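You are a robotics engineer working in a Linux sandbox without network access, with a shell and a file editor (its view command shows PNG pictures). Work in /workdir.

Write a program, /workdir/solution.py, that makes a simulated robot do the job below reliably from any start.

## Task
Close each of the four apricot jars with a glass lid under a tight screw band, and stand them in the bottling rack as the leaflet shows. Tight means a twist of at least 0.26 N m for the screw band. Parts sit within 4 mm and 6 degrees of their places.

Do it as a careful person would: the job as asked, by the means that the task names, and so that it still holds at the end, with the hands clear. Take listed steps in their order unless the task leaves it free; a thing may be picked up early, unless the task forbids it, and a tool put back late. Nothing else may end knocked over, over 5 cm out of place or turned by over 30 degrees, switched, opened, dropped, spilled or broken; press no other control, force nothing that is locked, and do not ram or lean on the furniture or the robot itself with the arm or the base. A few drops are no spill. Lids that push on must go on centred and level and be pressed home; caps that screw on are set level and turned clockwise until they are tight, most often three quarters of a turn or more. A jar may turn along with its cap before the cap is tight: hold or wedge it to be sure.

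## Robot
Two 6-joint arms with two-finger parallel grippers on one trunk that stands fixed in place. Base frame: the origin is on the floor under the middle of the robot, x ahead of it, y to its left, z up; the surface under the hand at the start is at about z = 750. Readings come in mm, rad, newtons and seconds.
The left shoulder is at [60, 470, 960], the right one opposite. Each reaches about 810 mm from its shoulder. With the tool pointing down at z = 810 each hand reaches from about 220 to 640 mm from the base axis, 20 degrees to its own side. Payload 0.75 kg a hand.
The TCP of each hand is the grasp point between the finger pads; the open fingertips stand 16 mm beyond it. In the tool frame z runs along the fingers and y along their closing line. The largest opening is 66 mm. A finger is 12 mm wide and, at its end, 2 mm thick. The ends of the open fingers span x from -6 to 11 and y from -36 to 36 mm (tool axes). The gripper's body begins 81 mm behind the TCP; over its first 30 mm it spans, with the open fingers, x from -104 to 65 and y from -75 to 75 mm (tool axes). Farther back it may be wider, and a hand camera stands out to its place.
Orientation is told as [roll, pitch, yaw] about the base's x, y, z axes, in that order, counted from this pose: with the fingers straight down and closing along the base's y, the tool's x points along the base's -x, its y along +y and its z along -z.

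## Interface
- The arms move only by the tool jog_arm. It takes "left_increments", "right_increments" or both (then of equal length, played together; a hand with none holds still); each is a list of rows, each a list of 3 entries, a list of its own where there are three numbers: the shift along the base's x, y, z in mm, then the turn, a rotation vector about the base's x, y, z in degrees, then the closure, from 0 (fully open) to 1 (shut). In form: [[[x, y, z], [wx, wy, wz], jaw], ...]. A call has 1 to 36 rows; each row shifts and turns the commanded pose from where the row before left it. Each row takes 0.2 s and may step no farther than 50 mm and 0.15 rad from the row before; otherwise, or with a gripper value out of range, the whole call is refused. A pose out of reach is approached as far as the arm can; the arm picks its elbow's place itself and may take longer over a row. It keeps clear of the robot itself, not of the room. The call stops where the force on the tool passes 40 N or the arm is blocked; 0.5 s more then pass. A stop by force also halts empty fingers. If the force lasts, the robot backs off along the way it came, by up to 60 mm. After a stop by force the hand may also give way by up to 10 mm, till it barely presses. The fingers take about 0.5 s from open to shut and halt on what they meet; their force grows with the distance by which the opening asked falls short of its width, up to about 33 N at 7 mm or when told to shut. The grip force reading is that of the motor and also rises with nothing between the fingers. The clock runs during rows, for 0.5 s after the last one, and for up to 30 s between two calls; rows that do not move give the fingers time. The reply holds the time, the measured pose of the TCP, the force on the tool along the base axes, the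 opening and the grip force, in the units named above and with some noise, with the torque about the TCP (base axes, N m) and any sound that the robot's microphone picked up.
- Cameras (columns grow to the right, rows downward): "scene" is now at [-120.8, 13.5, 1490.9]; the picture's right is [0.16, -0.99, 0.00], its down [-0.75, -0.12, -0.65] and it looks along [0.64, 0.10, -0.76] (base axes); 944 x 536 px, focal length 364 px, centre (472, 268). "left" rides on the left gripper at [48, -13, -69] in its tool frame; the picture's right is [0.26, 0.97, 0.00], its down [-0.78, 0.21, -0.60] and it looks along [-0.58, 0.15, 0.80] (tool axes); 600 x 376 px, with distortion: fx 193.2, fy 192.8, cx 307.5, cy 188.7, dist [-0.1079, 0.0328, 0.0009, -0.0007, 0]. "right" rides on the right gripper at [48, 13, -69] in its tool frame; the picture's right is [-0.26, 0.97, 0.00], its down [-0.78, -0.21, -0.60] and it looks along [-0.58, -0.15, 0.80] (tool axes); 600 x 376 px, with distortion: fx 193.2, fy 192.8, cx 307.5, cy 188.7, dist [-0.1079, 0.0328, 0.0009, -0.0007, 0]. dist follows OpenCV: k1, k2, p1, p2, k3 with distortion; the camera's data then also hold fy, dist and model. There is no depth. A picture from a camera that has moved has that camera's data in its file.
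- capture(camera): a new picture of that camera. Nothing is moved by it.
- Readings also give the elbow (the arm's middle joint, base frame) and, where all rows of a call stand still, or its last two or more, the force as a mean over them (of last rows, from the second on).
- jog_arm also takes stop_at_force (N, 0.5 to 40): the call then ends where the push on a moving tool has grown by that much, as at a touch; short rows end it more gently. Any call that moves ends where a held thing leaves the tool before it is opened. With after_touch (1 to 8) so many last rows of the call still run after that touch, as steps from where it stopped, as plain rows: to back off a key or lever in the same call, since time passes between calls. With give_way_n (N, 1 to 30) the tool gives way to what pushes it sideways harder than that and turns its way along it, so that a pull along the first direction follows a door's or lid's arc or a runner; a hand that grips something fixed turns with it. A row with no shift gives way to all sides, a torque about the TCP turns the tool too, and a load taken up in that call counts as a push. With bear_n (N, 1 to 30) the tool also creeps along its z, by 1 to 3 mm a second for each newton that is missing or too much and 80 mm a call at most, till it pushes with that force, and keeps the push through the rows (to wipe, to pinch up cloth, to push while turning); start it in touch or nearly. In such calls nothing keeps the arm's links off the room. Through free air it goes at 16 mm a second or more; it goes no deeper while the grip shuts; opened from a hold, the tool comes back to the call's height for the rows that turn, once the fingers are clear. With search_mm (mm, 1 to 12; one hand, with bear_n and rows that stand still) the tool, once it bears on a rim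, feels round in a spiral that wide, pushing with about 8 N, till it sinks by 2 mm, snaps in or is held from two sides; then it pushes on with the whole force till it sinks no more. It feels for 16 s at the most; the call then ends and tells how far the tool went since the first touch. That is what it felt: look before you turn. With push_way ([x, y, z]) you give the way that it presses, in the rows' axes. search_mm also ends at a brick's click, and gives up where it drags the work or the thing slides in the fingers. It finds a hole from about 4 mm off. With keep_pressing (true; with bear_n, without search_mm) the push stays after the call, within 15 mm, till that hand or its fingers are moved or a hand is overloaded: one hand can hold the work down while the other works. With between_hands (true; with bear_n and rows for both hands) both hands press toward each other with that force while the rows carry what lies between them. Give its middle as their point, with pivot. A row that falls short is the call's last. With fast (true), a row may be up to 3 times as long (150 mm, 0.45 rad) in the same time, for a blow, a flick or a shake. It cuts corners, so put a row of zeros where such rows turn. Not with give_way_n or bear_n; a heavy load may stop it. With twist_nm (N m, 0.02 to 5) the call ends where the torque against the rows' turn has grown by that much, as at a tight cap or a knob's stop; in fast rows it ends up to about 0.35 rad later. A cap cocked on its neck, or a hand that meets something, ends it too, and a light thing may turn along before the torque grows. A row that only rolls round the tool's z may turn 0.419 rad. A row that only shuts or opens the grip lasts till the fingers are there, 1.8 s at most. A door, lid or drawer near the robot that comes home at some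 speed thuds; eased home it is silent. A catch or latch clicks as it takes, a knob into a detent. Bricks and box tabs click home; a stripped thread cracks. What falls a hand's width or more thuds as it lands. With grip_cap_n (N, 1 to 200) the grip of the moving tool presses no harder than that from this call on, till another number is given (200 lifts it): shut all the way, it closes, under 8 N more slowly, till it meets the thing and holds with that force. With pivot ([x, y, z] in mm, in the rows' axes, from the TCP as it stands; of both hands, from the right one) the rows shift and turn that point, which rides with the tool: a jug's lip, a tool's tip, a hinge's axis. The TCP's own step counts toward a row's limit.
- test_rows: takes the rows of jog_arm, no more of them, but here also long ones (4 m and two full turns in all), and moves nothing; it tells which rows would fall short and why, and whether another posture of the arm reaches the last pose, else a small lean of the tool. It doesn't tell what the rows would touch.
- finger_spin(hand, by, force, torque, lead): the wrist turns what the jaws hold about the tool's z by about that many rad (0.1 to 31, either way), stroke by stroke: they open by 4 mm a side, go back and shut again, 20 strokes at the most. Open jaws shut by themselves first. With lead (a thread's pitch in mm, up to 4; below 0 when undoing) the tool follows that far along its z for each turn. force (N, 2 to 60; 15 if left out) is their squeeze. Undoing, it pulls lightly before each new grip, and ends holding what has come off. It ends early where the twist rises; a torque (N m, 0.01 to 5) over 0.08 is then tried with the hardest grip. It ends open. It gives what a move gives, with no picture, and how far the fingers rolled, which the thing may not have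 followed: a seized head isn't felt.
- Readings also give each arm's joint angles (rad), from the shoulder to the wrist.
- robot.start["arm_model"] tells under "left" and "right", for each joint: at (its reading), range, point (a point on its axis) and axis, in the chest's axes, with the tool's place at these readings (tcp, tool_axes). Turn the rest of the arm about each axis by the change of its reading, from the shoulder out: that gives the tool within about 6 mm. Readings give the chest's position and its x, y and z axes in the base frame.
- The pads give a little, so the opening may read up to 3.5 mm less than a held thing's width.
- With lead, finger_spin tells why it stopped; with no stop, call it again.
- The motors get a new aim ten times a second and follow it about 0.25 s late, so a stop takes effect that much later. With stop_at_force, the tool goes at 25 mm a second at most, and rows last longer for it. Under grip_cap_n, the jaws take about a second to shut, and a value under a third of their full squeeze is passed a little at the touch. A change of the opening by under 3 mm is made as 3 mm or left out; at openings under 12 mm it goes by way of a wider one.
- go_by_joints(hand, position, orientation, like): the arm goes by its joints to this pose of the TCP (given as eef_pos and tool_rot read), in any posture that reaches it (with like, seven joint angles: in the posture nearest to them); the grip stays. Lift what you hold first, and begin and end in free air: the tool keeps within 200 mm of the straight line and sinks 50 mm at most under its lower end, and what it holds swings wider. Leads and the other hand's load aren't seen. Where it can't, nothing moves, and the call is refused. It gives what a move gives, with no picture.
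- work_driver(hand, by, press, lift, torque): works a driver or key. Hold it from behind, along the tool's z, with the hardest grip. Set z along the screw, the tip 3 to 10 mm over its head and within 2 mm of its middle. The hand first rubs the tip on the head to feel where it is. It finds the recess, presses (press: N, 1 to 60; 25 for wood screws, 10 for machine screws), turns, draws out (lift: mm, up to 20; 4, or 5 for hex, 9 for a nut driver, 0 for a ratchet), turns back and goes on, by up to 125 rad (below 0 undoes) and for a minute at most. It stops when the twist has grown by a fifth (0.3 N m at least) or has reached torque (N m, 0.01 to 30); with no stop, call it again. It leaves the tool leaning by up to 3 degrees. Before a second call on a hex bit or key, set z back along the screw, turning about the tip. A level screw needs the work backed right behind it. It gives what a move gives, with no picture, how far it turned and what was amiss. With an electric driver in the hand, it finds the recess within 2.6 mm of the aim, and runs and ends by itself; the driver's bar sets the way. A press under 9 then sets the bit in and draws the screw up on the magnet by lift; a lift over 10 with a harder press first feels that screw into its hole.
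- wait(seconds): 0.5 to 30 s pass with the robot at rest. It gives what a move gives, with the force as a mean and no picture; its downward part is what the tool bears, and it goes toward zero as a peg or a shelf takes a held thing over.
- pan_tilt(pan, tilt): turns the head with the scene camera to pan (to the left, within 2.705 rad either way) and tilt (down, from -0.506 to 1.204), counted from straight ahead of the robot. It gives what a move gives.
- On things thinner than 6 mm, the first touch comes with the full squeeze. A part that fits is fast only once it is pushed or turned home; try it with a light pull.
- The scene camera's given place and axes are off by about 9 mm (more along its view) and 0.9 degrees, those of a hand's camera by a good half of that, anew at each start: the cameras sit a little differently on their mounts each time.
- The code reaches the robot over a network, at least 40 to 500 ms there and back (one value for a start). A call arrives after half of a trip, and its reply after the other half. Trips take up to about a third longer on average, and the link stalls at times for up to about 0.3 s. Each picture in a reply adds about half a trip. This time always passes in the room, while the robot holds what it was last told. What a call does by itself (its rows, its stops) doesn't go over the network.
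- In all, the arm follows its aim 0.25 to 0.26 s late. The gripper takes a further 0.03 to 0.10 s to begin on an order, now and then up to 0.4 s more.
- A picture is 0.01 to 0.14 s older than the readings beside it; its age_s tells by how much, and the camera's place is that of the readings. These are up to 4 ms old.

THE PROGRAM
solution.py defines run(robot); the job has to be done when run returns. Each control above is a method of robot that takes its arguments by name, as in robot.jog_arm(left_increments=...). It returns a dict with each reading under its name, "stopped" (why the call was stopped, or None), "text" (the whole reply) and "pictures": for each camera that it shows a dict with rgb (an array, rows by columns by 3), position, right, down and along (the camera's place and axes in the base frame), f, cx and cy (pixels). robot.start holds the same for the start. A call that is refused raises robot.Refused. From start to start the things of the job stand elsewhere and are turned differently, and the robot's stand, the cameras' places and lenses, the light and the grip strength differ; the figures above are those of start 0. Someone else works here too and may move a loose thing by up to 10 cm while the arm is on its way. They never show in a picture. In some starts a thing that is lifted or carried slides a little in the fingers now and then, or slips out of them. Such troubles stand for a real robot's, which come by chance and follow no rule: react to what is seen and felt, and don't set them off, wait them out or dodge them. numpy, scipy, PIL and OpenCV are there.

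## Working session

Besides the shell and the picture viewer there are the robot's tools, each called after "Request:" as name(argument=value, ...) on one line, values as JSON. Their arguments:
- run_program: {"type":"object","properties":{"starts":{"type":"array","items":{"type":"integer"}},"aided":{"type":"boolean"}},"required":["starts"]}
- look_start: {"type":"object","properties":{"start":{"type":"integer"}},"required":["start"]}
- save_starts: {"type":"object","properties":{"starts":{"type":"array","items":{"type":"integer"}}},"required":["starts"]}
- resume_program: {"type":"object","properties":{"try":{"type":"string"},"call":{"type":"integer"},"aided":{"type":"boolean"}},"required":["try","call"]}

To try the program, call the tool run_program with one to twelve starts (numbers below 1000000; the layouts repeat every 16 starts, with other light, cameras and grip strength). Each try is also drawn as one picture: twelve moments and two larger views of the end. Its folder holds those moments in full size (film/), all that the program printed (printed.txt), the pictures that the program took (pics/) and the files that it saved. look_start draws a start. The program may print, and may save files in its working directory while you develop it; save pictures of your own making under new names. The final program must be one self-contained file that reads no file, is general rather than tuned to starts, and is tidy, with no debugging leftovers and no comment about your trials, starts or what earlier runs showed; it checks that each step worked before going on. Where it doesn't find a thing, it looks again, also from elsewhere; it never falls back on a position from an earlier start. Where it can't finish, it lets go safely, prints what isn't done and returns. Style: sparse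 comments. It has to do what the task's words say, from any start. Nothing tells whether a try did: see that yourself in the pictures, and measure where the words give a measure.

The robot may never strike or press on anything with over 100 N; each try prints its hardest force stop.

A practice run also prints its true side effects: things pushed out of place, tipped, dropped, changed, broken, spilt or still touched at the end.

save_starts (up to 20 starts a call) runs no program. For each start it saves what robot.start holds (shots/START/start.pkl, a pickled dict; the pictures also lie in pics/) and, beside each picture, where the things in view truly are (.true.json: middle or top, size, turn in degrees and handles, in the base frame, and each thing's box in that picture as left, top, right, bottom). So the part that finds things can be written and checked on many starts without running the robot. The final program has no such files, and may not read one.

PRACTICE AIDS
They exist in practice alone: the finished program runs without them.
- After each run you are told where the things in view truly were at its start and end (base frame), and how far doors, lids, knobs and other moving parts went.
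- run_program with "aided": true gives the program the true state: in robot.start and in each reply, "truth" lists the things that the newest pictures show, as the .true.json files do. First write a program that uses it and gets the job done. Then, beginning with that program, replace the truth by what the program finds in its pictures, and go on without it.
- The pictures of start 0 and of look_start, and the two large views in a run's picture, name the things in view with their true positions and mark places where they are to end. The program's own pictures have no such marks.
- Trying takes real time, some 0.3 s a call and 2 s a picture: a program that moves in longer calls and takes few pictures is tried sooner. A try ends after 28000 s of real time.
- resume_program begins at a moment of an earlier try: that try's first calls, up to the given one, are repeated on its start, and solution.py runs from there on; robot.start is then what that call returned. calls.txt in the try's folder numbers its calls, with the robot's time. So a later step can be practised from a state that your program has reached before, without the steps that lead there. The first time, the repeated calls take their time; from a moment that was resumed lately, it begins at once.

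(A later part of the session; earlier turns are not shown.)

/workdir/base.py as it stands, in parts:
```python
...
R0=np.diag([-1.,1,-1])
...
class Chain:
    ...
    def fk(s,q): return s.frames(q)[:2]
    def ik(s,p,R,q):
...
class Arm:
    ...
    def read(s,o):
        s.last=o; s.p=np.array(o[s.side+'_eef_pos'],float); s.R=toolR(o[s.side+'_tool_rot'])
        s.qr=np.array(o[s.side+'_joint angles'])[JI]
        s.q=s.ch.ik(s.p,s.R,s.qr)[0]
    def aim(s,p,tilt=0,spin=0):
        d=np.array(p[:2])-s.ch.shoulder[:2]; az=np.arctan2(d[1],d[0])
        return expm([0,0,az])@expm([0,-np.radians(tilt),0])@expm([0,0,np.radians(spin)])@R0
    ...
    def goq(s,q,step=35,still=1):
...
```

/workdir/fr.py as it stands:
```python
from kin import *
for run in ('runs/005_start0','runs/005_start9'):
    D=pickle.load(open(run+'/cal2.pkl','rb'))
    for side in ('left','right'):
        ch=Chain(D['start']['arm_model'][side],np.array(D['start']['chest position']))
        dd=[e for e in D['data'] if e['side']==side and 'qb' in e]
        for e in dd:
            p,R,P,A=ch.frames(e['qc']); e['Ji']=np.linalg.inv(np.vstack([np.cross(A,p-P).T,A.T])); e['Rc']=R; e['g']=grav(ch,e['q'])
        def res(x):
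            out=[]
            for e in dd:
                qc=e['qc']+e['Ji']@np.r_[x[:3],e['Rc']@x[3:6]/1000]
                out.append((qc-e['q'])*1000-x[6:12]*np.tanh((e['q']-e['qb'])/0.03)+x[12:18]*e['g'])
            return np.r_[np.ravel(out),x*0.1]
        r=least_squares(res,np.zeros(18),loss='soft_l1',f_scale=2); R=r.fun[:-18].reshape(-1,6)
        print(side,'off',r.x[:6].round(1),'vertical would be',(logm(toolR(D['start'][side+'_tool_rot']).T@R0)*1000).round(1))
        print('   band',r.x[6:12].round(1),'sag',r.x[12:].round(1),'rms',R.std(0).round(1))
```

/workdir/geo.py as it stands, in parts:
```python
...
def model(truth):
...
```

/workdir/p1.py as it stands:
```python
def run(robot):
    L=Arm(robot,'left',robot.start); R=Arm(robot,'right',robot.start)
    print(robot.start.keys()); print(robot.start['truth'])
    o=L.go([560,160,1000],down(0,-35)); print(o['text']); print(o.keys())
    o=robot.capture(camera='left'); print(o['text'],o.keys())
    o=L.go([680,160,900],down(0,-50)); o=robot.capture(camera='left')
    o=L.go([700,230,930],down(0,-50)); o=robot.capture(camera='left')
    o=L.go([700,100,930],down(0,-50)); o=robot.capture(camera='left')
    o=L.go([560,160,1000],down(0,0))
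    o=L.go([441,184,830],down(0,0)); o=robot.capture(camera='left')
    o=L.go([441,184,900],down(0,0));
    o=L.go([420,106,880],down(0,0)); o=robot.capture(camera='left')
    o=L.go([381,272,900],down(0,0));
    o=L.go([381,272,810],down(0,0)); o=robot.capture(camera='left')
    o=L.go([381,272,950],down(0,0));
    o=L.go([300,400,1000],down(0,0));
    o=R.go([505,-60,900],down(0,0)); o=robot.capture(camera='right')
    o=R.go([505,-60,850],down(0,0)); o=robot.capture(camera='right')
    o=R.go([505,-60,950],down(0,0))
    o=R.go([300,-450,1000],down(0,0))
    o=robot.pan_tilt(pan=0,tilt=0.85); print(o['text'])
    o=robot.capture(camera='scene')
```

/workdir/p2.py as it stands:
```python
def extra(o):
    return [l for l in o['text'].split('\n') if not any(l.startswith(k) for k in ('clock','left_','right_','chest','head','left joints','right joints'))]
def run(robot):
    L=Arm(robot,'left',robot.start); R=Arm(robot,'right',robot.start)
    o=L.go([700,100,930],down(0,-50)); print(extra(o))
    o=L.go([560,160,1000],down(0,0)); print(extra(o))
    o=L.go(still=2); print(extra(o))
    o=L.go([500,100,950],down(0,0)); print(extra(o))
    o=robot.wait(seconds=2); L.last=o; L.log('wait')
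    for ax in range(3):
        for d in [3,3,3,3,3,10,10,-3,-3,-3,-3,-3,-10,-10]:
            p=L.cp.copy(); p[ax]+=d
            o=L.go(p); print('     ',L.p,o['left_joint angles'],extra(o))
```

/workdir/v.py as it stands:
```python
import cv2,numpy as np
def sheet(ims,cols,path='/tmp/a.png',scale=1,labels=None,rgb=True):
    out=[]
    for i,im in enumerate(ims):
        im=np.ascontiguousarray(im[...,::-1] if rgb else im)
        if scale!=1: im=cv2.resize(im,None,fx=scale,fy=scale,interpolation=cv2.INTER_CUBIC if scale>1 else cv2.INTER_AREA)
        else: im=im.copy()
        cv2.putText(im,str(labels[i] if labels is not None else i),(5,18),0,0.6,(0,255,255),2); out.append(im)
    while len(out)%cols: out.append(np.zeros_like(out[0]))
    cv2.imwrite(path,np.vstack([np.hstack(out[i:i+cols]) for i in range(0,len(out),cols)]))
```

View /tmp/a.png

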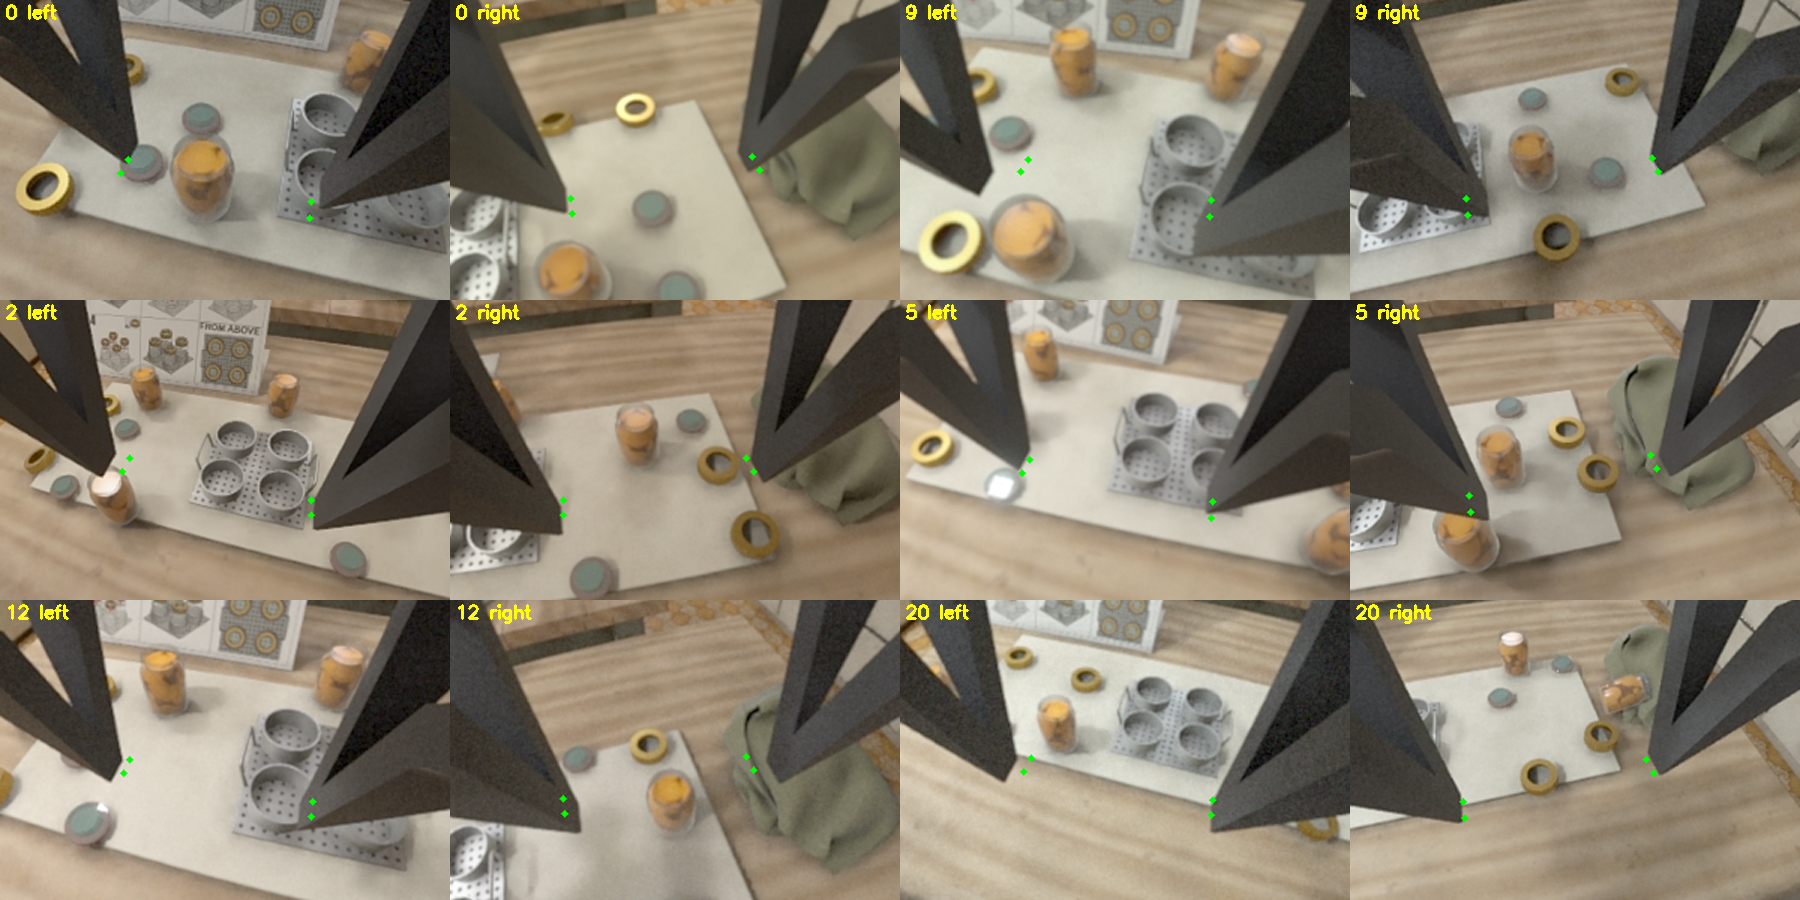

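```bash
cd /workdir; cat > p4.py <<'E'
def run(robot):
    log=[]
    for side in ('left','right'):
        a=Arm(robot,side,robot.start); sg=1 if side=='left' else -1
        for p,tilt in ([310,sg*330,920],0),([330,sg*10,920],0),([560,sg*20,930],40):
            R=a.aim(p,tilt); q0=a.qc.copy(); q0[3]=0; q=a.ch.ik(np.array(p,float),R,q0)[0]
            o=robot.go_by_joints(hand=side,position=p,orientation=Rot.from_matrix(R@R0.T).as_euler('xyz').tolist()); a.read(o)
            a.qc=q; a.cp,a.cR=a.ch.fk(q)
            print(side,o['clock'],'gbj err',((q-a.q)*1000).round(),o['text'].split('\n')[-1][:200])
            L=[(a.qc.copy(),a.q.copy(),a.qr.copy())]
            for d in [30]+[4]*3+[-4]*16+[-20]+[4]*16:
                a.goq(a.qc+d/1000*np.array([.5,1,-.7,.5,.5,.5]),still=0); L.append((a.qc.copy(),a.q.copy(),a.qr.copy()))
            log.append(np.array(L))
        p=a.ch.shoulder+[250,sg*120,40]; a.goq(a.ch.ik(p,a.aim(p),a.qc)[0])
    pickle.dump(log,open('fr.pkl','wb'))
E
cat base.py p4.py > solution.py
```

```text
(no output)
```

Request:
run_program(starts=[0,9])

```text
start 0: the program ran to its end; ended at 237 s after 230 calls; force stops 0; side effects: none; picture: runs/007_start0/film.png
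truly, at the start (base frame, mm): apricot preserve jar middle [492.0, 302.0, 804.0], turned -167.0 degrees; glass jar lid middle [521.0, 137.0, 772.0], turned 156.0 degrees; apricot preserve jar middle [652.0, -60.0, 804.0], turned 72.0 degrees; glass jar lid middle [398.0, -313.0, 772.0], turned -3.0 degrees; apricot preserve jar middle [420.0, 106.0, 804.0], turned -159.0 degrees; glass jar lid middle [441.0, 184.0, 772.0], turned -3.0 degrees; apricot preserve jar middle [434.0, -220.0, 804.0], turned 111.0 degrees; glass jar lid middle [501.0, -313.0, 772.0], turned 86.0 degrees; screw band middle [580.0, 270.0, 771.0], turned -90.0 degrees; screw band middle [682.0, -206.0, 768.0], turned 56.0 degrees; screw band middle [381.0, 272.0, 771.0], turned -125.0 degrees; screw band middle [664.0, -331.0, 771.0], turned -120.0 degrees; bottling rack middle [505.0, -60.0, 784.0], turned -90.0 degrees; bottling board middle [520.0, -60.0, 756.0], turned -90.0 degrees; khaki shorts middle [541.0, -574.0, 783.0], its own corners (two of the hem, then the upper outer ends) [[551.0, -528.0, 751.0], [422.0, -537.0, 751.0], [423.0, -641.0, 756.0], [571.0, -667.0, 752.0]], the middle of its top edge [465.0, -594.0, 751.0], 18% lying open
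truly, at the end (base frame, mm): apricot preserve jar middle [492.0, 302.0, 804.0], turned -167.0 degrees; glass jar lid middle [521.0, 137.0, 772.0], turned 156.0 degrees; apricot preserve jar middle [652.0, -60.0, 804.0], turned 72.0 degrees; glass jar lid middle [398.0, -313.0, 772.0], turned -3.0 degrees; apricot preserve jar middle [420.0, 106.0, 804.0], turned -159.0 degrees; glass jar lid middle [441.0, 184.0, 772.0], turned -3.0 degrees; apricot preserve jar middle [434.0, -220.0, 804.0], turned 111.0 degrees; glass jar lid middle [501.0, -313.0, 772.0], turned 86.0 degrees; screw band middle [580.0, 270.0, 771.0], turned -90.0 degrees; screw band middle [682.0, -206.0, 768.0], turned 56.0 degrees; screw band middle [381.0, 272.0, 771.0], turned -125.0 degrees; screw band middle [664.0, -331.0, 771.0], turned -120.0 degrees; khaki shorts middle [541.0, -574.0, 783.0], its own corners (two of the hem, then the upper outer ends) [[551.0, -528.0, 751.0], [422.0, -537.0, 751.0], [423.0, -641.0, 756.0], [571.0, -667.0, 752.0]], the middle of its top edge [465.0, -594.0, 751.0], 18% lying open
left 2.0 gbj err [ -4. -32.   4.   2.  -4.  -7.] head pan, tilt: [0.157, 0.866]
left 39.7 gbj err [  3.  -2. -18.  -2.   4.  -4.] head pan, tilt: [0.157, 0.866]
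left 77.4 gbj err [ -1.  -8.  -6.  -4. -14.   4.] head pan, tilt: [0.157, 0.866]
right 119.8 gbj err [  3. -29.   4.  -0.  -6.  -6.] head pan, tilt: [0.157, 0.866]
right 157.7 gbj err [  3.  -7. -11.  -0.  -3.  -2.] head pan, tilt: [0.157, 0.866]
right 195.7 gbj err [-2. -5. -1.  1. -8. -4.] head pan, tilt: [0.157, 0.866]

start 9: the program ran to its end; ended at 216 s after 230 calls; force stops 0; side effects: none; picture: runs/007_start9/film.png
truly, at the start (base frame, mm): apricot preserve jar middle [623.0, 242.0, 804.0], turned 32.0 degrees; glass jar lid middle [522.0, 293.0, 772.0], turned 105.0 degrees; apricot preserve jar middle [666.0, 47.0, 804.0], turned -3.0 degrees; glass jar lid middle [616.0, -140.0, 772.0], turned -4.0 degrees; apricot preserve jar middle [404.0, 207.0, 804.0], turned -101.0 degrees; glass jar lid middle [501.0, 393.0, 772.0], turned 61.0 degrees; apricot preserve jar middle [475.0, -120.0, 804.0], turned -90.0 degrees; glass jar lid middle [450.0, -215.0, 772.0], turned 27.0 degrees; screw band middle [580.0, 370.0, 771.0], turned -90.0 degrees; screw band middle [613.0, -297.0, 771.0], turned -77.0 degrees; screw band middle [389.0, 292.0, 771.0], turned -1.0 degrees; screw band middle [377.0, -127.0, 771.0], turned 20.0 degrees; bottling rack middle [505.0, 40.0, 784.0], turned -90.0 degrees; bottling board middle [520.0, 40.0, 756.0], turned -90.0 degrees
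truly, at the end (base frame, mm): apricot preserve jar middle [623.0, 242.0, 804.0], turned 32.0 degrees; glass jar lid middle [522.0, 293.0, 772.0], turned 105.0 degrees; apricot preserve jar middle [666.0, 47.0, 804.0], turned -3.0 degrees; glass jar lid middle [616.0, -140.0, 772.0], turned -4.0 degrees; apricot preserve jar middle [404.0, 207.0, 804.0], turned -101.0 degrees; glass jar lid middle [501.0, 393.0, 772.0], turned 61.0 degrees; apricot preserve jar middle [475.0, -120.0, 804.0], turned -90.0 degrees; glass jar lid middle [450.0, -215.0, 772.0], turned 27.0 degrees; screw band middle [580.0, 370.0, 771.0], turned -90.0 degrees; screw band middle [613.0, -297.0, 771.0], turned -77.0 degrees; screw band middle [389.0, 292.0, 771.0], turned -1.0 degrees; screw band middle [377.0, -127.0, 771.0], turned 20.0 degrees; khaki shorts middle [541.0, -474.0, 783.0], its own corners (two of the hem, then the upper outer ends) [[551.0, -428.0, 751.0], [422.0, -437.0, 751.0], [423.0, -541.0, 756.0], [571.0, -567.0, 752.0]], the middle of its top edge [465.0, -494.0, 751.0], 18% lying open
left 1.8 gbj err [ -3. -27.   4.   0.  -7.   2.] head pan, tilt: [-0.115, 0.721]
left 36.4 gbj err [  5.  -8. -10.  -6.  -1.   1.] head pan, tilt: [-0.115, 0.721]
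left 71.3 gbj err [ -2.  -7. -13.   2.  -8.   1.] head pan, tilt: [-0.115, 0.721]
right 110.3 gbj err [ -2. -30.   7.  -0.  -9.  -5.] head pan, tilt: [-0.115, 0.721]
right 144.8 gbj err [  4.  -4. -16.  -3.   5.  -0.] head pan, tilt: [-0.115, 0.721]
right 179.0 gbj err [-3. -5. -2.  3. -8. -5.] head pan, tilt: [-0.115, 0.721]
```

```bash
cd /workdir; python3 -c "import matplotlib; print(matplotlib.__version__)"; python3 -c "
import pickle,numpy as np,cv2,glob
im=np.full((1200,1800,3),255,np.uint8)
for f,cols in zip(sorted(glob.glob('runs/00*/fr.pkl')),[(0,0,255),(255,0,0)]):
  for i,L in enumerate(pickle.load(open(f,'rb'))):
    for j in range(6):
        o=np.array([150+300*j,100+200*i]); q=(L[:,1,j]-L[0,1,j])*1000; e=(L[:,0,j]-L[:,1,j])*1000
        k=[6,2,3,6,6,6][j]
        cv2.line(im,(o[0]-140,o[1]),(o[0]+140,o[1]),(180,180,180))
        for t in (-20,-10,10,20): cv2.line(im,(o[0]-140,o[1]-t*3),(o[0]+140,o[1]-t*3),(230,230,230))
        P=np.c_[o[0]+(q-q.mean())*k,o[1]-e*3].astype(np.int32); cv2.polylines(im,[P],False,cols)
        for p in P: cv2.circle(im,tuple(map(int,p)),2,cols,-1)
        cv2.circle(im,tuple(map(int,P[0])),5,cols)
cv2.imwrite('/tmp/a.png',im)"
```

```text
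Traceback (most recent call last):
  File "<string>", line 1, in <module>
    import matplotlib; print(matplotlib.__version__)
    ^^^^^^^^^^^^^^^^^
ModuleNotFoundError: No module named 'matplotlib'
```

View /tmp/a.png

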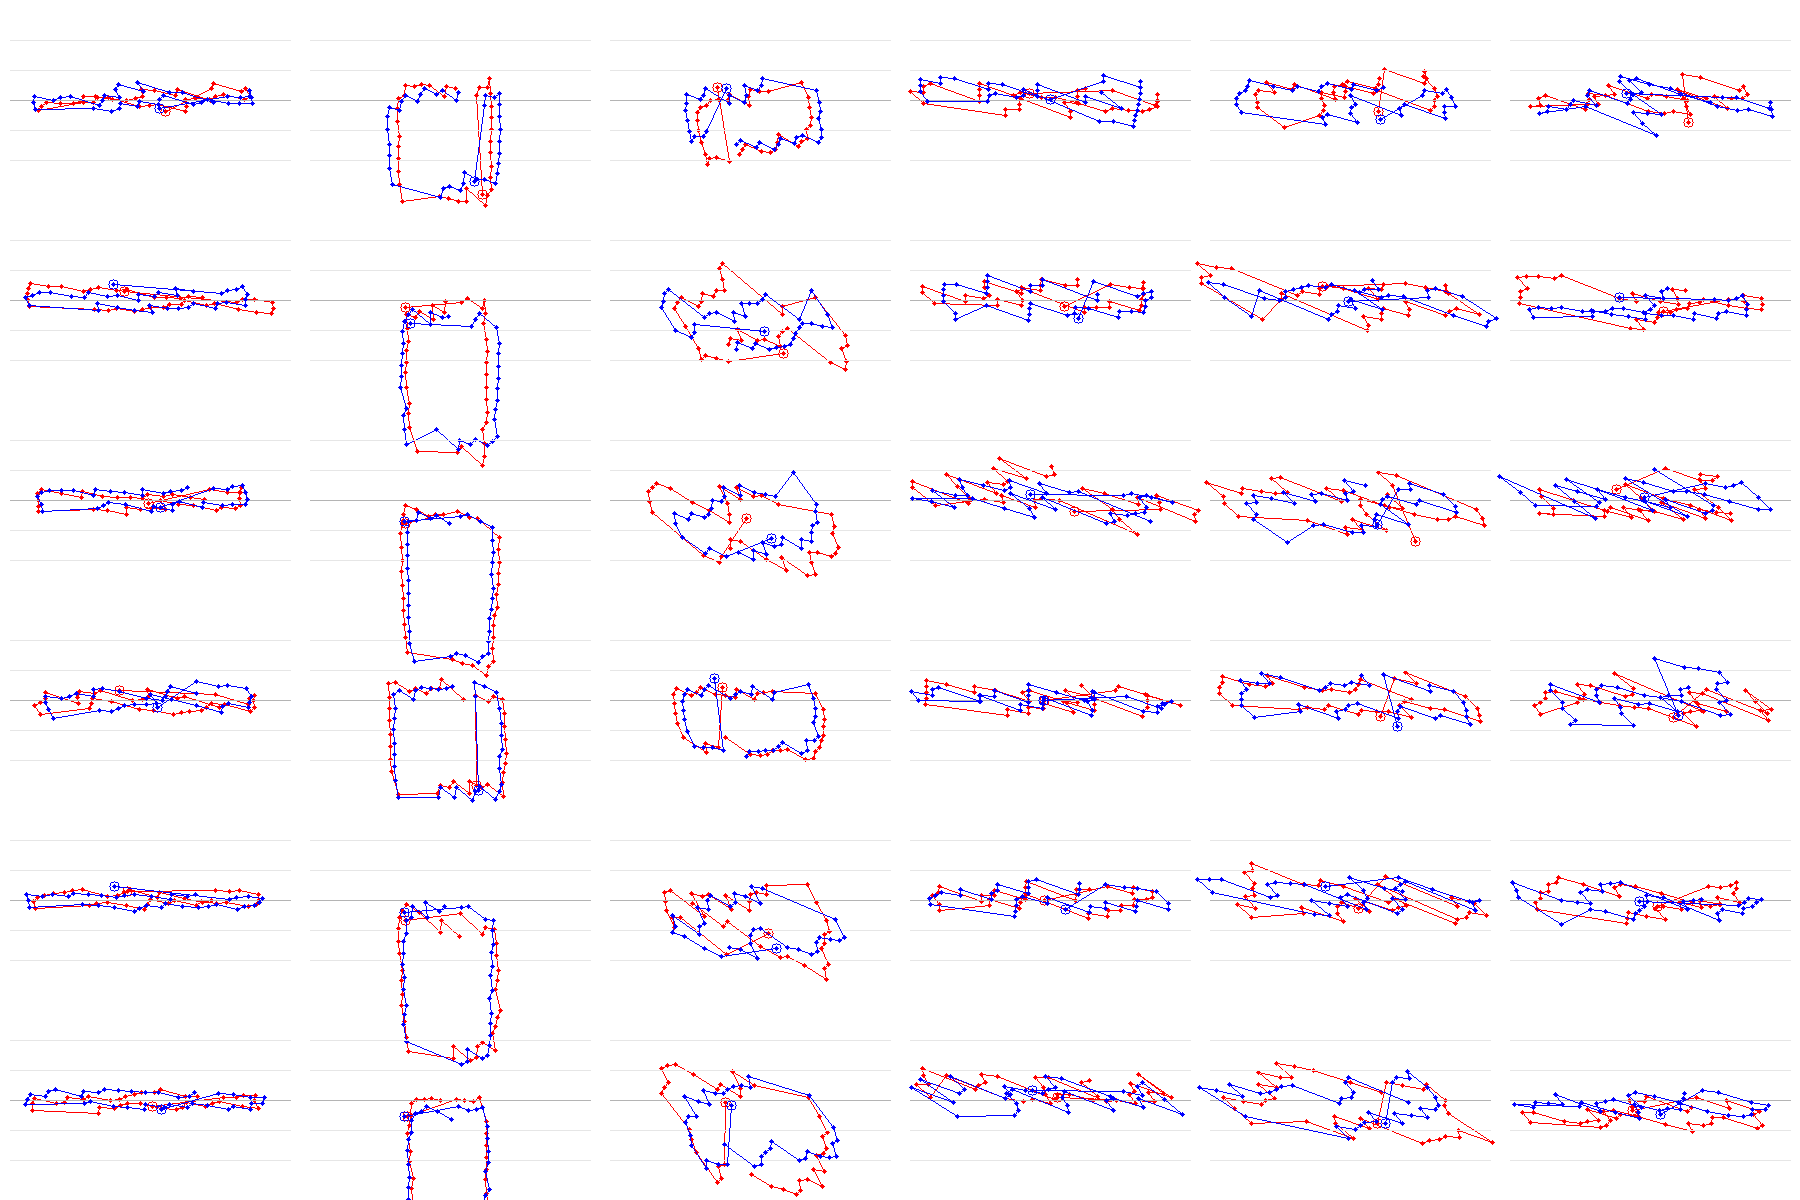

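```bash
cd /workdir; mkdir -p src old; mv p1.py p2.py p3.py p4.py fr.py old/; cat > src/arm.py <<'E'
import numpy as np
import cv2
from scipy.spatial.transform import Rotation

UP = np.array([0.0, 0.0, 1.0])
TOOL_DOWN = np.diag([-1.0, 1.0, -1.0])
JOINTS = [0, 1, 3, 4, 5, 6]


def turn(vector):
    return cv2.Rodrigues(np.asarray(vector, float))[0]


def turn_of(matrix):
    return Rotation.from_matrix(matrix).as_rotvec()


def unit(v):
    return v / (np.linalg.norm(v, axis=-1, keepdims=True) + 1e-12)


def cross(a, b):
    return a[..., [1, 2, 0]] * b[..., [2, 0, 1]] - a[..., [2, 0, 1]] * b[..., [1, 2, 0]]


class Chain:
    """Kinematics of one arm."""

    def __init__(self, model, chest):
        self.at = np.array(model["at"])[JOINTS]
        self.low, self.high = np.array(model["range"])[JOINTS].T
        self.points = np.array(model["point"])[JOINTS] + chest
        self.axes = unit(np.array(model["axis"])[JOINTS])
        self.tcp = np.array(model["tcp"]) + chest
        self.tool = Rotation.from_matrix(np.array(model["tool_axes"]).T).as_matrix()
        self.shoulder = self.points[1]

    def frames(self, q):
        R, t = np.eye(3), np.zeros(3)
        points, axes = np.empty((6, 3)), np.empty((6, 3))
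        for i, point in enumerate(self.points):
            points[i], axes[i] = R @ point + t, R @ self.axes[i]
            R = R @ turn(self.axes[i] * (q[i] - self.at[i]))
            t = points[i] - R @ point
        return R @ self.tcp + t, R @ self.tool, points, axes

    def pose(self, q):
        return self.frames(q)[:2]

    def solve(self, p, R, q):
        for _ in range(40):
            p1, R1, points, axes = self.frames(q)
            miss = np.r_[p - p1, 200 * turn_of(R @ R1.T)]
            if np.abs(miss).max() < 0.02:
                break
            J = np.vstack([cross(axes, p1 - points).T, 200 * axes.T])
            step = np.linalg.solve(J.T @ J + 4 * np.eye(6), J.T @ miss)
            q = np.clip(q + step * min(1, 0.3 / np.abs(step).max()), self.low + 0.03, self.high - 0.03)
        return q, np.abs(miss).max() < 0.5

    def weight(self, q):
        """Rough gravity torque on each joint, N m."""
        p, R, points, axes = self.frames(q)
        moment = np.zeros((6, 3))
        for last, mass, middle in ((1, 0.8, (points[1] + points[2]) / 2), (2, 1.0, (points[2] + points[4]) / 2),
                                   (4, 0.9, (points[4] + p) / 2 - 20 * R[:, 2])):
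            moment[:last + 1] += mass * cross(middle - points[:last + 1], -UP)
        return 0.00981 * (moment * axes).sum(1)


class Arm:
    """One arm, steered by the true pose of its tool against the friction of its joints."""

    def __init__(self, robot, side):
        self.robot, self.side = robot, side
        self.sign = 1 if side == "left" else -1
        self.chain = Chain(robot.start["arm_model"][side], np.array(robot.start["chest position"]))
        self.zero, self.sag = np.zeros(6), np.zeros(6)
        self.slack = np.zeros(6)
        self.jaw = 0.0
        self.read(robot.start)

    def read(self, reply):
        self.reply = reply
        p = np.array(reply[self.side + "_eef_pos"], float)
        R = Rotation.from_euler("xyz", reply[self.side + "_tool_rot"]).as_matrix() @ TOOL_DOWN
        self.q = self.chain.solve(p, R, np.array(reply[self.side + "_joint angles"])[JOINTS])[0]
        self.width = reply[self.side + "_grip_width"]
        self.p, self.R = self.chain.pose(self.true_joints(self.q))

    def true_joints(self, q):
        return q + self.zero + self.sag * self.chain.weight(q)

    def solve(self, p, R, seed):
        q, found = self.chain.solve(p, R, self.true_joints(seed))
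        return q - self.zero - self.sag * self.chain.weight(q), found and q[2] > 0.25

    def friction(self, q):
        load = abs(self.chain.weight(q)[1])
        return np.array([2.5, 14.5 + 0.95 * load, 9, 2, 3, 1.5]) / 1000

    def aim_of(self, q, slack):
        return self.chain.pose(q + slack - self.chain.weight(q) * [0, 0.0033, 0.0013, 0, 0.005, 0])

    def facing(self, p, tilt=0.0, spin=0.0):
        """Tool axes at p: fingers leaning away from the shoulder by tilt, turned about the vertical by spin."""
        away = np.asarray(p)[:2] - self.chain.shoulder[:2]
        heading = np.arctan2(away[1], away[0]) + np.radians(spin)
        return turn(UP * heading) @ turn([0, -np.radians(tilt), 0]) @ TOOL_DOWN

    def jog(self, rows, **options):
        self.read(self.robot.jog_arm(**{self.side + "_increments": rows}, **options))
        return self.reply["stopped"]

    def follow(self, path, rest=0, **options):
        """Plays joint waypoints, taking up each joint's dead band where it turns round."""
        while path:
            q, slack, rows = self.q, self.slack, []
            p, R = self.aim_of(q, slack)
            while path and len(rows) < 30:
                goal = path.pop(0)
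                slack = np.where(np.abs(goal - q) > 0.0008, np.sign(goal - q) * self.friction(goal), slack)
                p1, R1 = self.aim_of(goal, slack)
                shift, spin = p1 - p, turn_of(R1 @ R.T)
                n = int(max(np.linalg.norm(shift) / 49, np.linalg.norm(spin) / 0.147)) + 1
                rows += [[(shift / n).tolist(), np.degrees(spin / n).tolist(), self.jaw]] * n
                q, p, R = goal, p1, R1
            rows += [[[0, 0, 0], [0, 0, 0], self.jaw]] * (0 if path else rest)
            if self.jog(rows, **options):
                self.forget_aim()
                return False
            band = self.friction(self.q)
            self.slack = np.clip(slack + q - self.q, -band, band)
        return True

    def forget_aim(self):
        band = self.friction(self.q)
        self.slack = np.clip(self.chain.weight(self.q) * [0, 0.0033, 0.0013, 0, 0.005, 0], -band, band)

    def line(self, p, R, step=30.0):
        """Joint waypoints of a straight move that slows toward its end."""
        shift, spin = p - self.p, turn_of(R @ self.R.T)
        n = int(max(np.linalg.norm(shift) / step, np.linalg.norm(spin) / 0.12)) + 1
        parts = list(np.arange(1, n) / n) + ([1 - 0.35 / n, 1 - 0.08 / n] if n > 1 else []) + [1]
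        q, path = self.q, []
        for s in parts:
            q, found = self.solve(self.p + s * shift, turn(s * spin) @ self.R, q)
            if not found:
                return None
            path.append(q)
        return path

    def move(self, p, R=None, step=30.0, within=None, **options):
        p, R = np.asarray(p, float), self.R if R is None else R
        for _ in range(1 if within is None else 6):
            path = self.line(p, R, step)
            if path is None or not self.follow(path, **options):
                return False
            miss = p - self.p
            if within is None or (np.hypot(*miss[:2]) < within and abs(miss[2]) < 2.5 * within):
                break
        return True

    def grip(self, opening, **options):
        self.jaw = float(np.clip(1 - opening / 66, 0, 1))
        self.jog([[[0, 0, 0], [0, 0, 0], self.jaw]] * 2, **options)
        return self.width
E
cat > src/dev.py <<'E'
import pickle
np.set_printoptions(suppress=True,precision=1,linewidth=200)
def show(a,tag,p=None):
    o=a.reply; s=a.side
    print('%-10s t%.0f'%(tag,o['clock']),a.p,'' if p is None else 'err %s'%(a.p-p),'lean',np.degrees(a.R[:2,2]),'w',a.width,'F',np.array(o[s+'_wrist_force']),'Tz',o[s+'_wrist_torque'][2],[l for l in o['text'].split('\n') if not any(l.startswith(k) for k in ('clock','left_','right_','chest','head','left joints','right joints'))])
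def tru(robot,near,cam='scene'):
    o=robot.capture(camera=cam)
    print('    truth:',[(t['name'][:7],t['centre'],t.get('yaw'),t.get('tilt')) for t in o['truth'] if np.hypot(*(np.array(t['centre'])-near)[:2])<45 and 'bottl' not in t['name']])
E
cat > p5.py <<'E'
def run(robot):
    a=Arm(robot,'left'); b=Arm(robot,'right')
    a.zero=np.array([-2.2,-4.8,7.6,6.8,1.1,-6.1])/200; a.sag=np.array([0,.5,-2,-28,3.8,0])/200; a.read(robot.start)
    b.zero=np.array([-2.2,-8.2,10.3,7.5,.6,0])/200; b.sag=np.array([0,.6,-2.6,1.7,4.3,0])/200; b.read(robot.start)
    J=np.array([420,106,846.]); Ld=np.array([441,184,782.]); B=np.array([381,272,780.])
    p=np.array([310,-20,900.]); b.move(p+[0,-100,80]); b.move(p,b.facing(p,45)); show(b,'watch',p)
    def go(p,tag,within=1,**k):
        a.move(p,a.facing(p),within=within,**k); show(a,tag,p)
    go(Ld+[0,0,120],'over',None); a.grip(45)
    for h in (50,25,15,10): go(Ld+[0,0,h],'down',1)
    robot.capture(camera='left')
    a.grip(0); show(a,'grip'); go(Ld+[0,0,110],'lift',None); tru(robot,Ld,'left')
    go(J+[0,0,60],'over')
    for h in (40,32,26,20,14,8,2):
        go(J+[0,0,h],'lid down',None); tru(robot,J,'left' if h in(40,14) else 'right')
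    a.grip(45); go(J+[0,0,80],'up',None); tru(robot,J,'right'); tru(robot,J,'left')
    a.grip(66); go(B+[0,0,140],'over',None)
    for h in (50,25,12,2): go(B+[0,0,h],'down',1)
    robot.capture(camera='left')
    a.grip(0); show(a,'grip'); go(B+[0,0,140],'lift',None); tru(robot,B,'left')
    go(J+[0,0,60],'over')
    for h in (42,36,30,24,18,12,6):
        go(J+[0,0,h],'band down',None); tru(robot,J,'left' if h in(42,12) else 'right')
    for i in range(3):
        a.read(robot.finger_spin(hand='left',by=4,force=20,torque=0.4,lead=3)); show(a,'spin'); tru(robot,J,'right')
E
cat src/arm.py src/dev.py p5.py > solution.py
```

```text
(no output)
```

Request:
run_program(starts=[0], aided=true)

```text
start 0: the program ran to its end; ended at 145 s after 80 calls; force stops 0; side effects: none; picture: runs/008_start0/film.png
truly, at the start (base frame, mm): apricot preserve jar middle [492.0, 302.0, 804.0], turned -167.0 degrees; glass jar lid middle [521.0, 137.0, 772.0], turned 156.0 degrees; apricot preserve jar middle [652.0, -60.0, 804.0], turned 72.0 degrees; glass jar lid middle [398.0, -313.0, 772.0], turned -3.0 degrees; apricot preserve jar middle [420.0, 106.0, 804.0], turned -159.0 degrees; glass jar lid middle [441.0, 184.0, 772.0], turned -3.0 degrees; apricot preserve jar middle [434.0, -220.0, 804.0], turned 111.0 degrees; glass jar lid middle [501.0, -313.0, 772.0], turned 86.0 degrees; screw band middle [580.0, 270.0, 771.0], turned -90.0 degrees; screw band middle [682.0, -206.0, 768.0], turned 56.0 degrees; screw band middle [381.0, 272.0, 771.0], turned -125.0 degrees; screw band middle [664.0, -331.0, 771.0], turned -120.0 degrees; bottling rack middle [505.0, -60.0, 784.0], turned -90.0 degrees; bottling board middle [520.0, -60.0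, 756.0], turned -90.0 degrees; khaki shorts middle [541.0, -574.0, 783.0], its own corners (two of the hem, then the upper outer ends) [[551.0, -528.0, 751.0], [422.0, -537.0, 751.0], [423.0, -641.0, 756.0], [571.0, -667.0, 752.0]], the middle of its top edge [465.0, -594.0, 751.0], 18% lying open
truly, at the end (base frame, mm): apricot preserve jar middle [492.0, 302.0, 804.0], turned -167.0 degrees; glass jar lid middle [521.0, 137.0, 772.0], turned 156.0 degrees; apricot preserve jar middle [652.0, -60.0, 804.0], turned 72.0 degrees; apricot preserve jar middle [411.0, 145.0, 810.0], turned 4.0 degrees; glass jar lid middle [390.0, 171.0, 840.0], turned 162.0 degrees; apricot preserve jar middle [434.0, -220.0, 804.0], turned 111.0 degrees; screw band middle [580.0, 270.0, 771.0], turned -90.0 degrees; screw band middle [682.0, -206.0, 768.0], turned 56.0 degrees; screw band middle [385.0, 173.0, 837.0], turned 47.0 degrees; screw band middle [664.0, -331.0, 771.0], turned -120.0 degrees; bottling rack middle [505.0, -60.0, 784.0], turned -90.0 degrees; bottling board middle [520.0, -60.0, 756.0], turned -90.0 degrees; apricot batch leaflet middle [825.0, 192.0, 883.0], turned -89.0 degrees
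 -3.1] lean [0.2 0.5] w 55.7 F [-0.4 -0.6  2.3] Tz 0.02 []
    truth: [('apricot', [421.0, 106.0, 804.0], -159.0, 0), ('glass j', [419.0, 107.0, 853.0], -10.0, 10), ('screw b', [416.0, 111.0, 867.0], -138.0, 1)]
band down  t72 [419.4 106.3 873. ] err [-0.6  0.3 -3. ] lean [-0.2  0.3] w 55.7 F [ 0.9 -1.6  3.3] Tz 0.06 []
    truth: [('apricot', [421.0, 106.0, 804.0], -159.0, 0), ('glass j', [419.0, 107.0, 853.0], -10.0, 10), ('screw b', [416.0, 110.0, 862.0], -139.0, 1)]
band down  t73 [420.3 105.5 869.4] err [ 0.3 -0.5 -0.6] lean [ 0.3 -0.1] w 55.7 F [ 0.9 -2.2  3.4] Tz 0.01 []
    truth: [('apricot', [421.0, 106.0, 804.0], -159.0, 0), ('glass j', [419.0, 108.0, 853.0], -10.0, 11), ('screw b', [417.0, 109.0, 858.0], -139.0, 0)]
band down  t75 [420.5 106.  864.6] err [0.5 0.  0.6] lean [ 0.3 -0.1] w 55.7 F [ 1.4 -2.2  9.4] Tz -0.05 []
    truth: [('apricot', [421.0, 106.0, 804.0], -159.0, 0), ('glass j', [418.0, 108.0, 853.0], -10.0, 14), ('screw b', [417.0, 110.0, 854.0], -139.0, 3)]
band down  t76 [421.3 105.8 864.3] err [ 1.3 -0.2  6.3] lean [ 0.6 -0.4] w 55.7 F [-0.5  0.6 15.3] Tz -0.01 []
    truth: [('apricot', [421.0, 105.0, 804.0], -159.0, 0), ('glass j', [419.0, 108.0, 853.0], -10.0, 12), ('screw b', [418.0, 109.0, 853.0], -139.0, 4)]
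band down  t77 [422.7 104.4 859.4] err [ 2.7 -1.6  7.4] lean [ 0.8 -0.5] w 55.7 F [-0.9  0.5 17.9] Tz 0.18 []
    truth: [('apricot', [421.0, 106.0, 804.0], -159.0, 0), ('glass j', [419.0, 108.0, 853.0], -12.0, 10), ('screw b', [418.0, 109.0, 853.0], -141.0, 6)]
spin       t115 [425.3 100.4 846.4]  lean [0.3 2.2] w 66.1 F [ 1.1 -1.7  1.2] Tz -0.02 ['fingers rolled: 3.997', 'strokes: 3']
    truth: [('apricot', [432.0, 104.0, 804.0], -11.0, 0), ('glass j', [431.0, 104.0, 850.0], 135.0, 0), ('screw b', [432.0, 104.0, 850.0], -16.0, 0)]
spin       t142 [435.4 105.1 861.3]  lean [1.8 3.5] w 65.8 F [-1.1  2.5  0.5] Tz -0.04 ['stopped: the force on the tool changed by as much as was asked; the commanded pose is now the measured one', 'fingers rolled: 0.0', 'strokes: 0']
    truth: [('apricot', [438.0, 121.0, 805.0], 11.0, 2), ('glass j', [436.0, 120.0, 851.0], 172.0, 2), ('screw b', [428.0, 121.0, 852.0], 53.0, 31)]
spin       t145 [434.7 104.9 862.6]  lean [1.7 3.6] w 24.4 F [-0.5 -0.3  2.9] Tz -0.02 ['fingers rolled: 0.0', 'strokes: 0', 'stopped: the grip shut on nothing']
    truth: [('apricot', [422.0, 130.0, 811.0], -4.0, 25), ('glass j', [409.0, 145.0, 852.0], 154.0, 25), ('screw b', [403.0, 147.0, 851.0], 43.0, 52)]
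```

```bash
cd /workdir; head -34 runs/008*/printed.txt | sed 's/  */ /g'; tail -12 runs/008*/calls.txt
```

```text
watch t6 [311.3 -17.6 895.3] err [ 1.3 2.4 -4.7] lean [19.7 35.1] w 66.1 F [1. 1.8 3. ] Tz 0.0 []
over t9 [440.3 185.6 895.7] err [-0.7 1.6 -6.3] lean [-0.4 1.1] w 66.1 F [-1.9 2.6 1.2] Tz 0.01 []
down t16 [440.6 184.9 831.8] err [-0.4 0.9 -0.2] lean [ 0.2 -0.1] w 45.1 F [ 7.3 -6.9 -2.3] Tz -0.01 []
down t16 [441.7 184.1 806.6] err [ 0.7 0.1 -0.4] lean [-0.1 0. ] w 45.1 F [ 1. -0.9 2.3] Tz 0.02 []
down t21 [441.6 184.4 796.3] err [ 0.6 0.4 -0.7] lean [-0.2 0.3] w 45.1 F [-6.5 4.7 2.3] Tz -0.07 []
down t24 [441.6 183.4 793.8] err [ 0.6 -0.6 1.8] lean [0.4 0.1] w 45.1 F [ 2.9 -2.2 -2.6] Tz -0.02 []
grip t26 [441.9 182.4 795.1] lean [ 0.5 -0.1] w 31.9 F [ 1.6 -1.2 0.3] Tz -0.03 []
lift t28 [438.8 185.5 891.7] err [-2.2 1.5 -0.3] lean [-0. 0.3] w 31.9 F [-1.3 -0.4 -4.8] Tz 0.04 []
 truth: [('glass j', [437.0, 188.0, 868.0], -3.0, 1)]
over t31 [420.3 105.1 906.3] err [ 0.3 -0.9 0.3] lean [0. 0.1] w 31.9 F [-1.4 1.6 2.2] Tz 0.03 []
lid down t32 [419.8 107. 885.6] err [-0.2 1. -0.4] lean [0.1 0.5] w 31.9 F [ 1.7 -1.2 2.2] Tz -0.01 []
 truth: [('apricot', [420.0, 106.0, 804.0], -159.0, 0), ('glass j', [418.0, 110.0, 861.0], -12.0, 1)]
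lid down t34 [419.9 106.2 879. ] err [-0.1 0.2 1. ] lean [0. 0.3] w 31.9 F [ 0.5 -0.9 5.3] Tz 0.01 []
 truth: [('apricot', [420.0, 106.0, 804.0], -159.0, 0), ('glass j', [418.0, 109.0, 855.0], -12.0, 2)]
lid down t35 [421.7 104.7 875.9] err [ 1.7 -1.3 3.9] lean [ 0.4 -0.3] w 31.9 F [ 1.4 -1.9 10.7] Tz 0.01 []
 truth: [('apricot', [420.0, 106.0, 804.0], -159.0, 0), ('glass j', [419.0, 108.0, 853.0], -11.0, 9)]
lid down t36 [422.8 103.6 875.2] err [ 2.8 -2.4 9.2] lean [ 0.9 -0.8] w 31.9 F [-0.2 -2.1 22.3] Tz -0.02 []
 truth: [('apricot', [420.0, 106.0, 804.0], -159.0, 1), ('glass j', [420.0, 107.0, 853.0], -11.0, 10)]
lid down t38 [422.3 104.1 871.2] err [ 2.3 -1.9 11.2] lean [ 1.1 -1. ] w 31.9 F [ 1.8 -3.9 31.6] Tz 0.0 []
 truth: [('apricot', [420.0, 106.0, 804.0], -159.0, 0), ('glass j', [419.0, 108.0, 852.0], -11.0, 10)]
lid down t39 [422.6 104. 871.1] err [ 2.6 -2. 17.1] lean [ 1.3 -1.1] w 31.9 F [-6.2 3.4 37.6] Tz 0.13 []
 truth: [('apricot', [420.0, 106.0, 804.0], -159.0, 0), ('glass j', [419.0, 107.0, 852.0], -11.0, 10)]
lid down t41 [422.5 103.8 871.3] err [ 2.5 -2.2 23.3] lean [ 1.7 -1.3] w 31.9 F [ 0.1 0.6 21.9] Tz 0.01 []
 truth: [('apricot', [421.0, 105.0, 804.0], -159.0, 0), ('glass j', [419.0, 107.0, 853.0], -11.0, 10)]
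up t46 [418.6 104.7 915.7] err [ -1.4 -1.3 -10.3] lean [-0.5 0.3] w 44.8 F [-0.8 0.7 -4.4] Tz -0.05 []
 truth: [('apricot', [421.0, 106.0, 804.0], -159.0, 0), ('glass j', [419.0, 107.0, 853.0], -10.0, 10)]
 truth: [('apricot', [421.0, 106.0, 804.0], -159.0, 0), ('glass j', [419.0, 107.0, 853.0], -10.0, 10)]
over t50 [379.6 275.7 916.1] err [-1.4 3.7 -3.9] lean [-0.4 0.4] w 65.8 F [ 7.5 -3.7 -0.4] Tz 0.03 []
down t56 [380.6 272.1 830.5] err [-0.4 0.1 0.5] lean [0.1 0.1] w 65.8 F [-0.8 -0.1 -5. ] Tz -0.02 []
down t57 [380.8 272. 805.7] err [-0.2 0. 0.7] lean [-0.1 0.1] w 65.8 F [2. 0.2 1.8] Tz -0.01 []
down t58 [380. 272.2 790.8] err [-1. 0.2 -1.2] lean [-0.3 0.3] w 65.8 F [0.7 0.2 2.2] Tz 0.02 []
down t60 [381.6 271.3 781.3] err [ 0.6 -0.7 -0.7] lean [0.2 0. ] w 65.8 F [-5.9 2.8 1.1] Tz 0.01 []
grip t61 [382.2 271.2 781.4] lean [ 0.2 -0.1] w 55.7 F [-3.7 1.5 1.2] Tz 0.01 []
lift t63 [381.9 272.7 920.9] err [0.9 0.7 0.9] lean [0.2 0.2] w 55.7 F [ 0.1 -0.9 -3.9] Tz -0.03 []
69 74.7 s jog_arm
70 75.0 s capture
71 76.0 s jog_arm
72 76.3 s capture
73 77.3 s jog_arm
74 77.6 s capture
75 114.9 s finger_spin
76 115.2 s capture
77 142.4 s finger_spin
78 142.7 s capture
79 144.8 s finger_spin
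80 145.0 s capture
```

```bash
cd /workdir; ls runs/008*/pics/*.png | xargs -n1 basename | tr '\n' ' '; python3 -c "
from v import *;import glob
f=sorted(glob.glob('runs/008*/pics/*.png'))[3:]
idx=[0,1,2,3,9,10,11,12,13,14,18,20]
sheet([np.clip(cv2.imread(f[i])[::-1,::-1]*1.4,0,255).astype(np.uint8) for i in idx],3,rgb=False,labels=[f[i][-13:-4] for i in idx])"
```

```text
000_left.png 000_right.png 000_scene.png 023_left.png 026_left.png 031_left.png 034_right.png 036_right.png 038_right.png 040_left.png 043_right.png 045_right.png 049_right.png 050_left.png 064_left.png 068_left.png 074_left.png 076_right.png 078_right.png 080_right.png 083_right.png 085_left.png 087_right.png 090_right.png 093_right.png 095_right.png 
```

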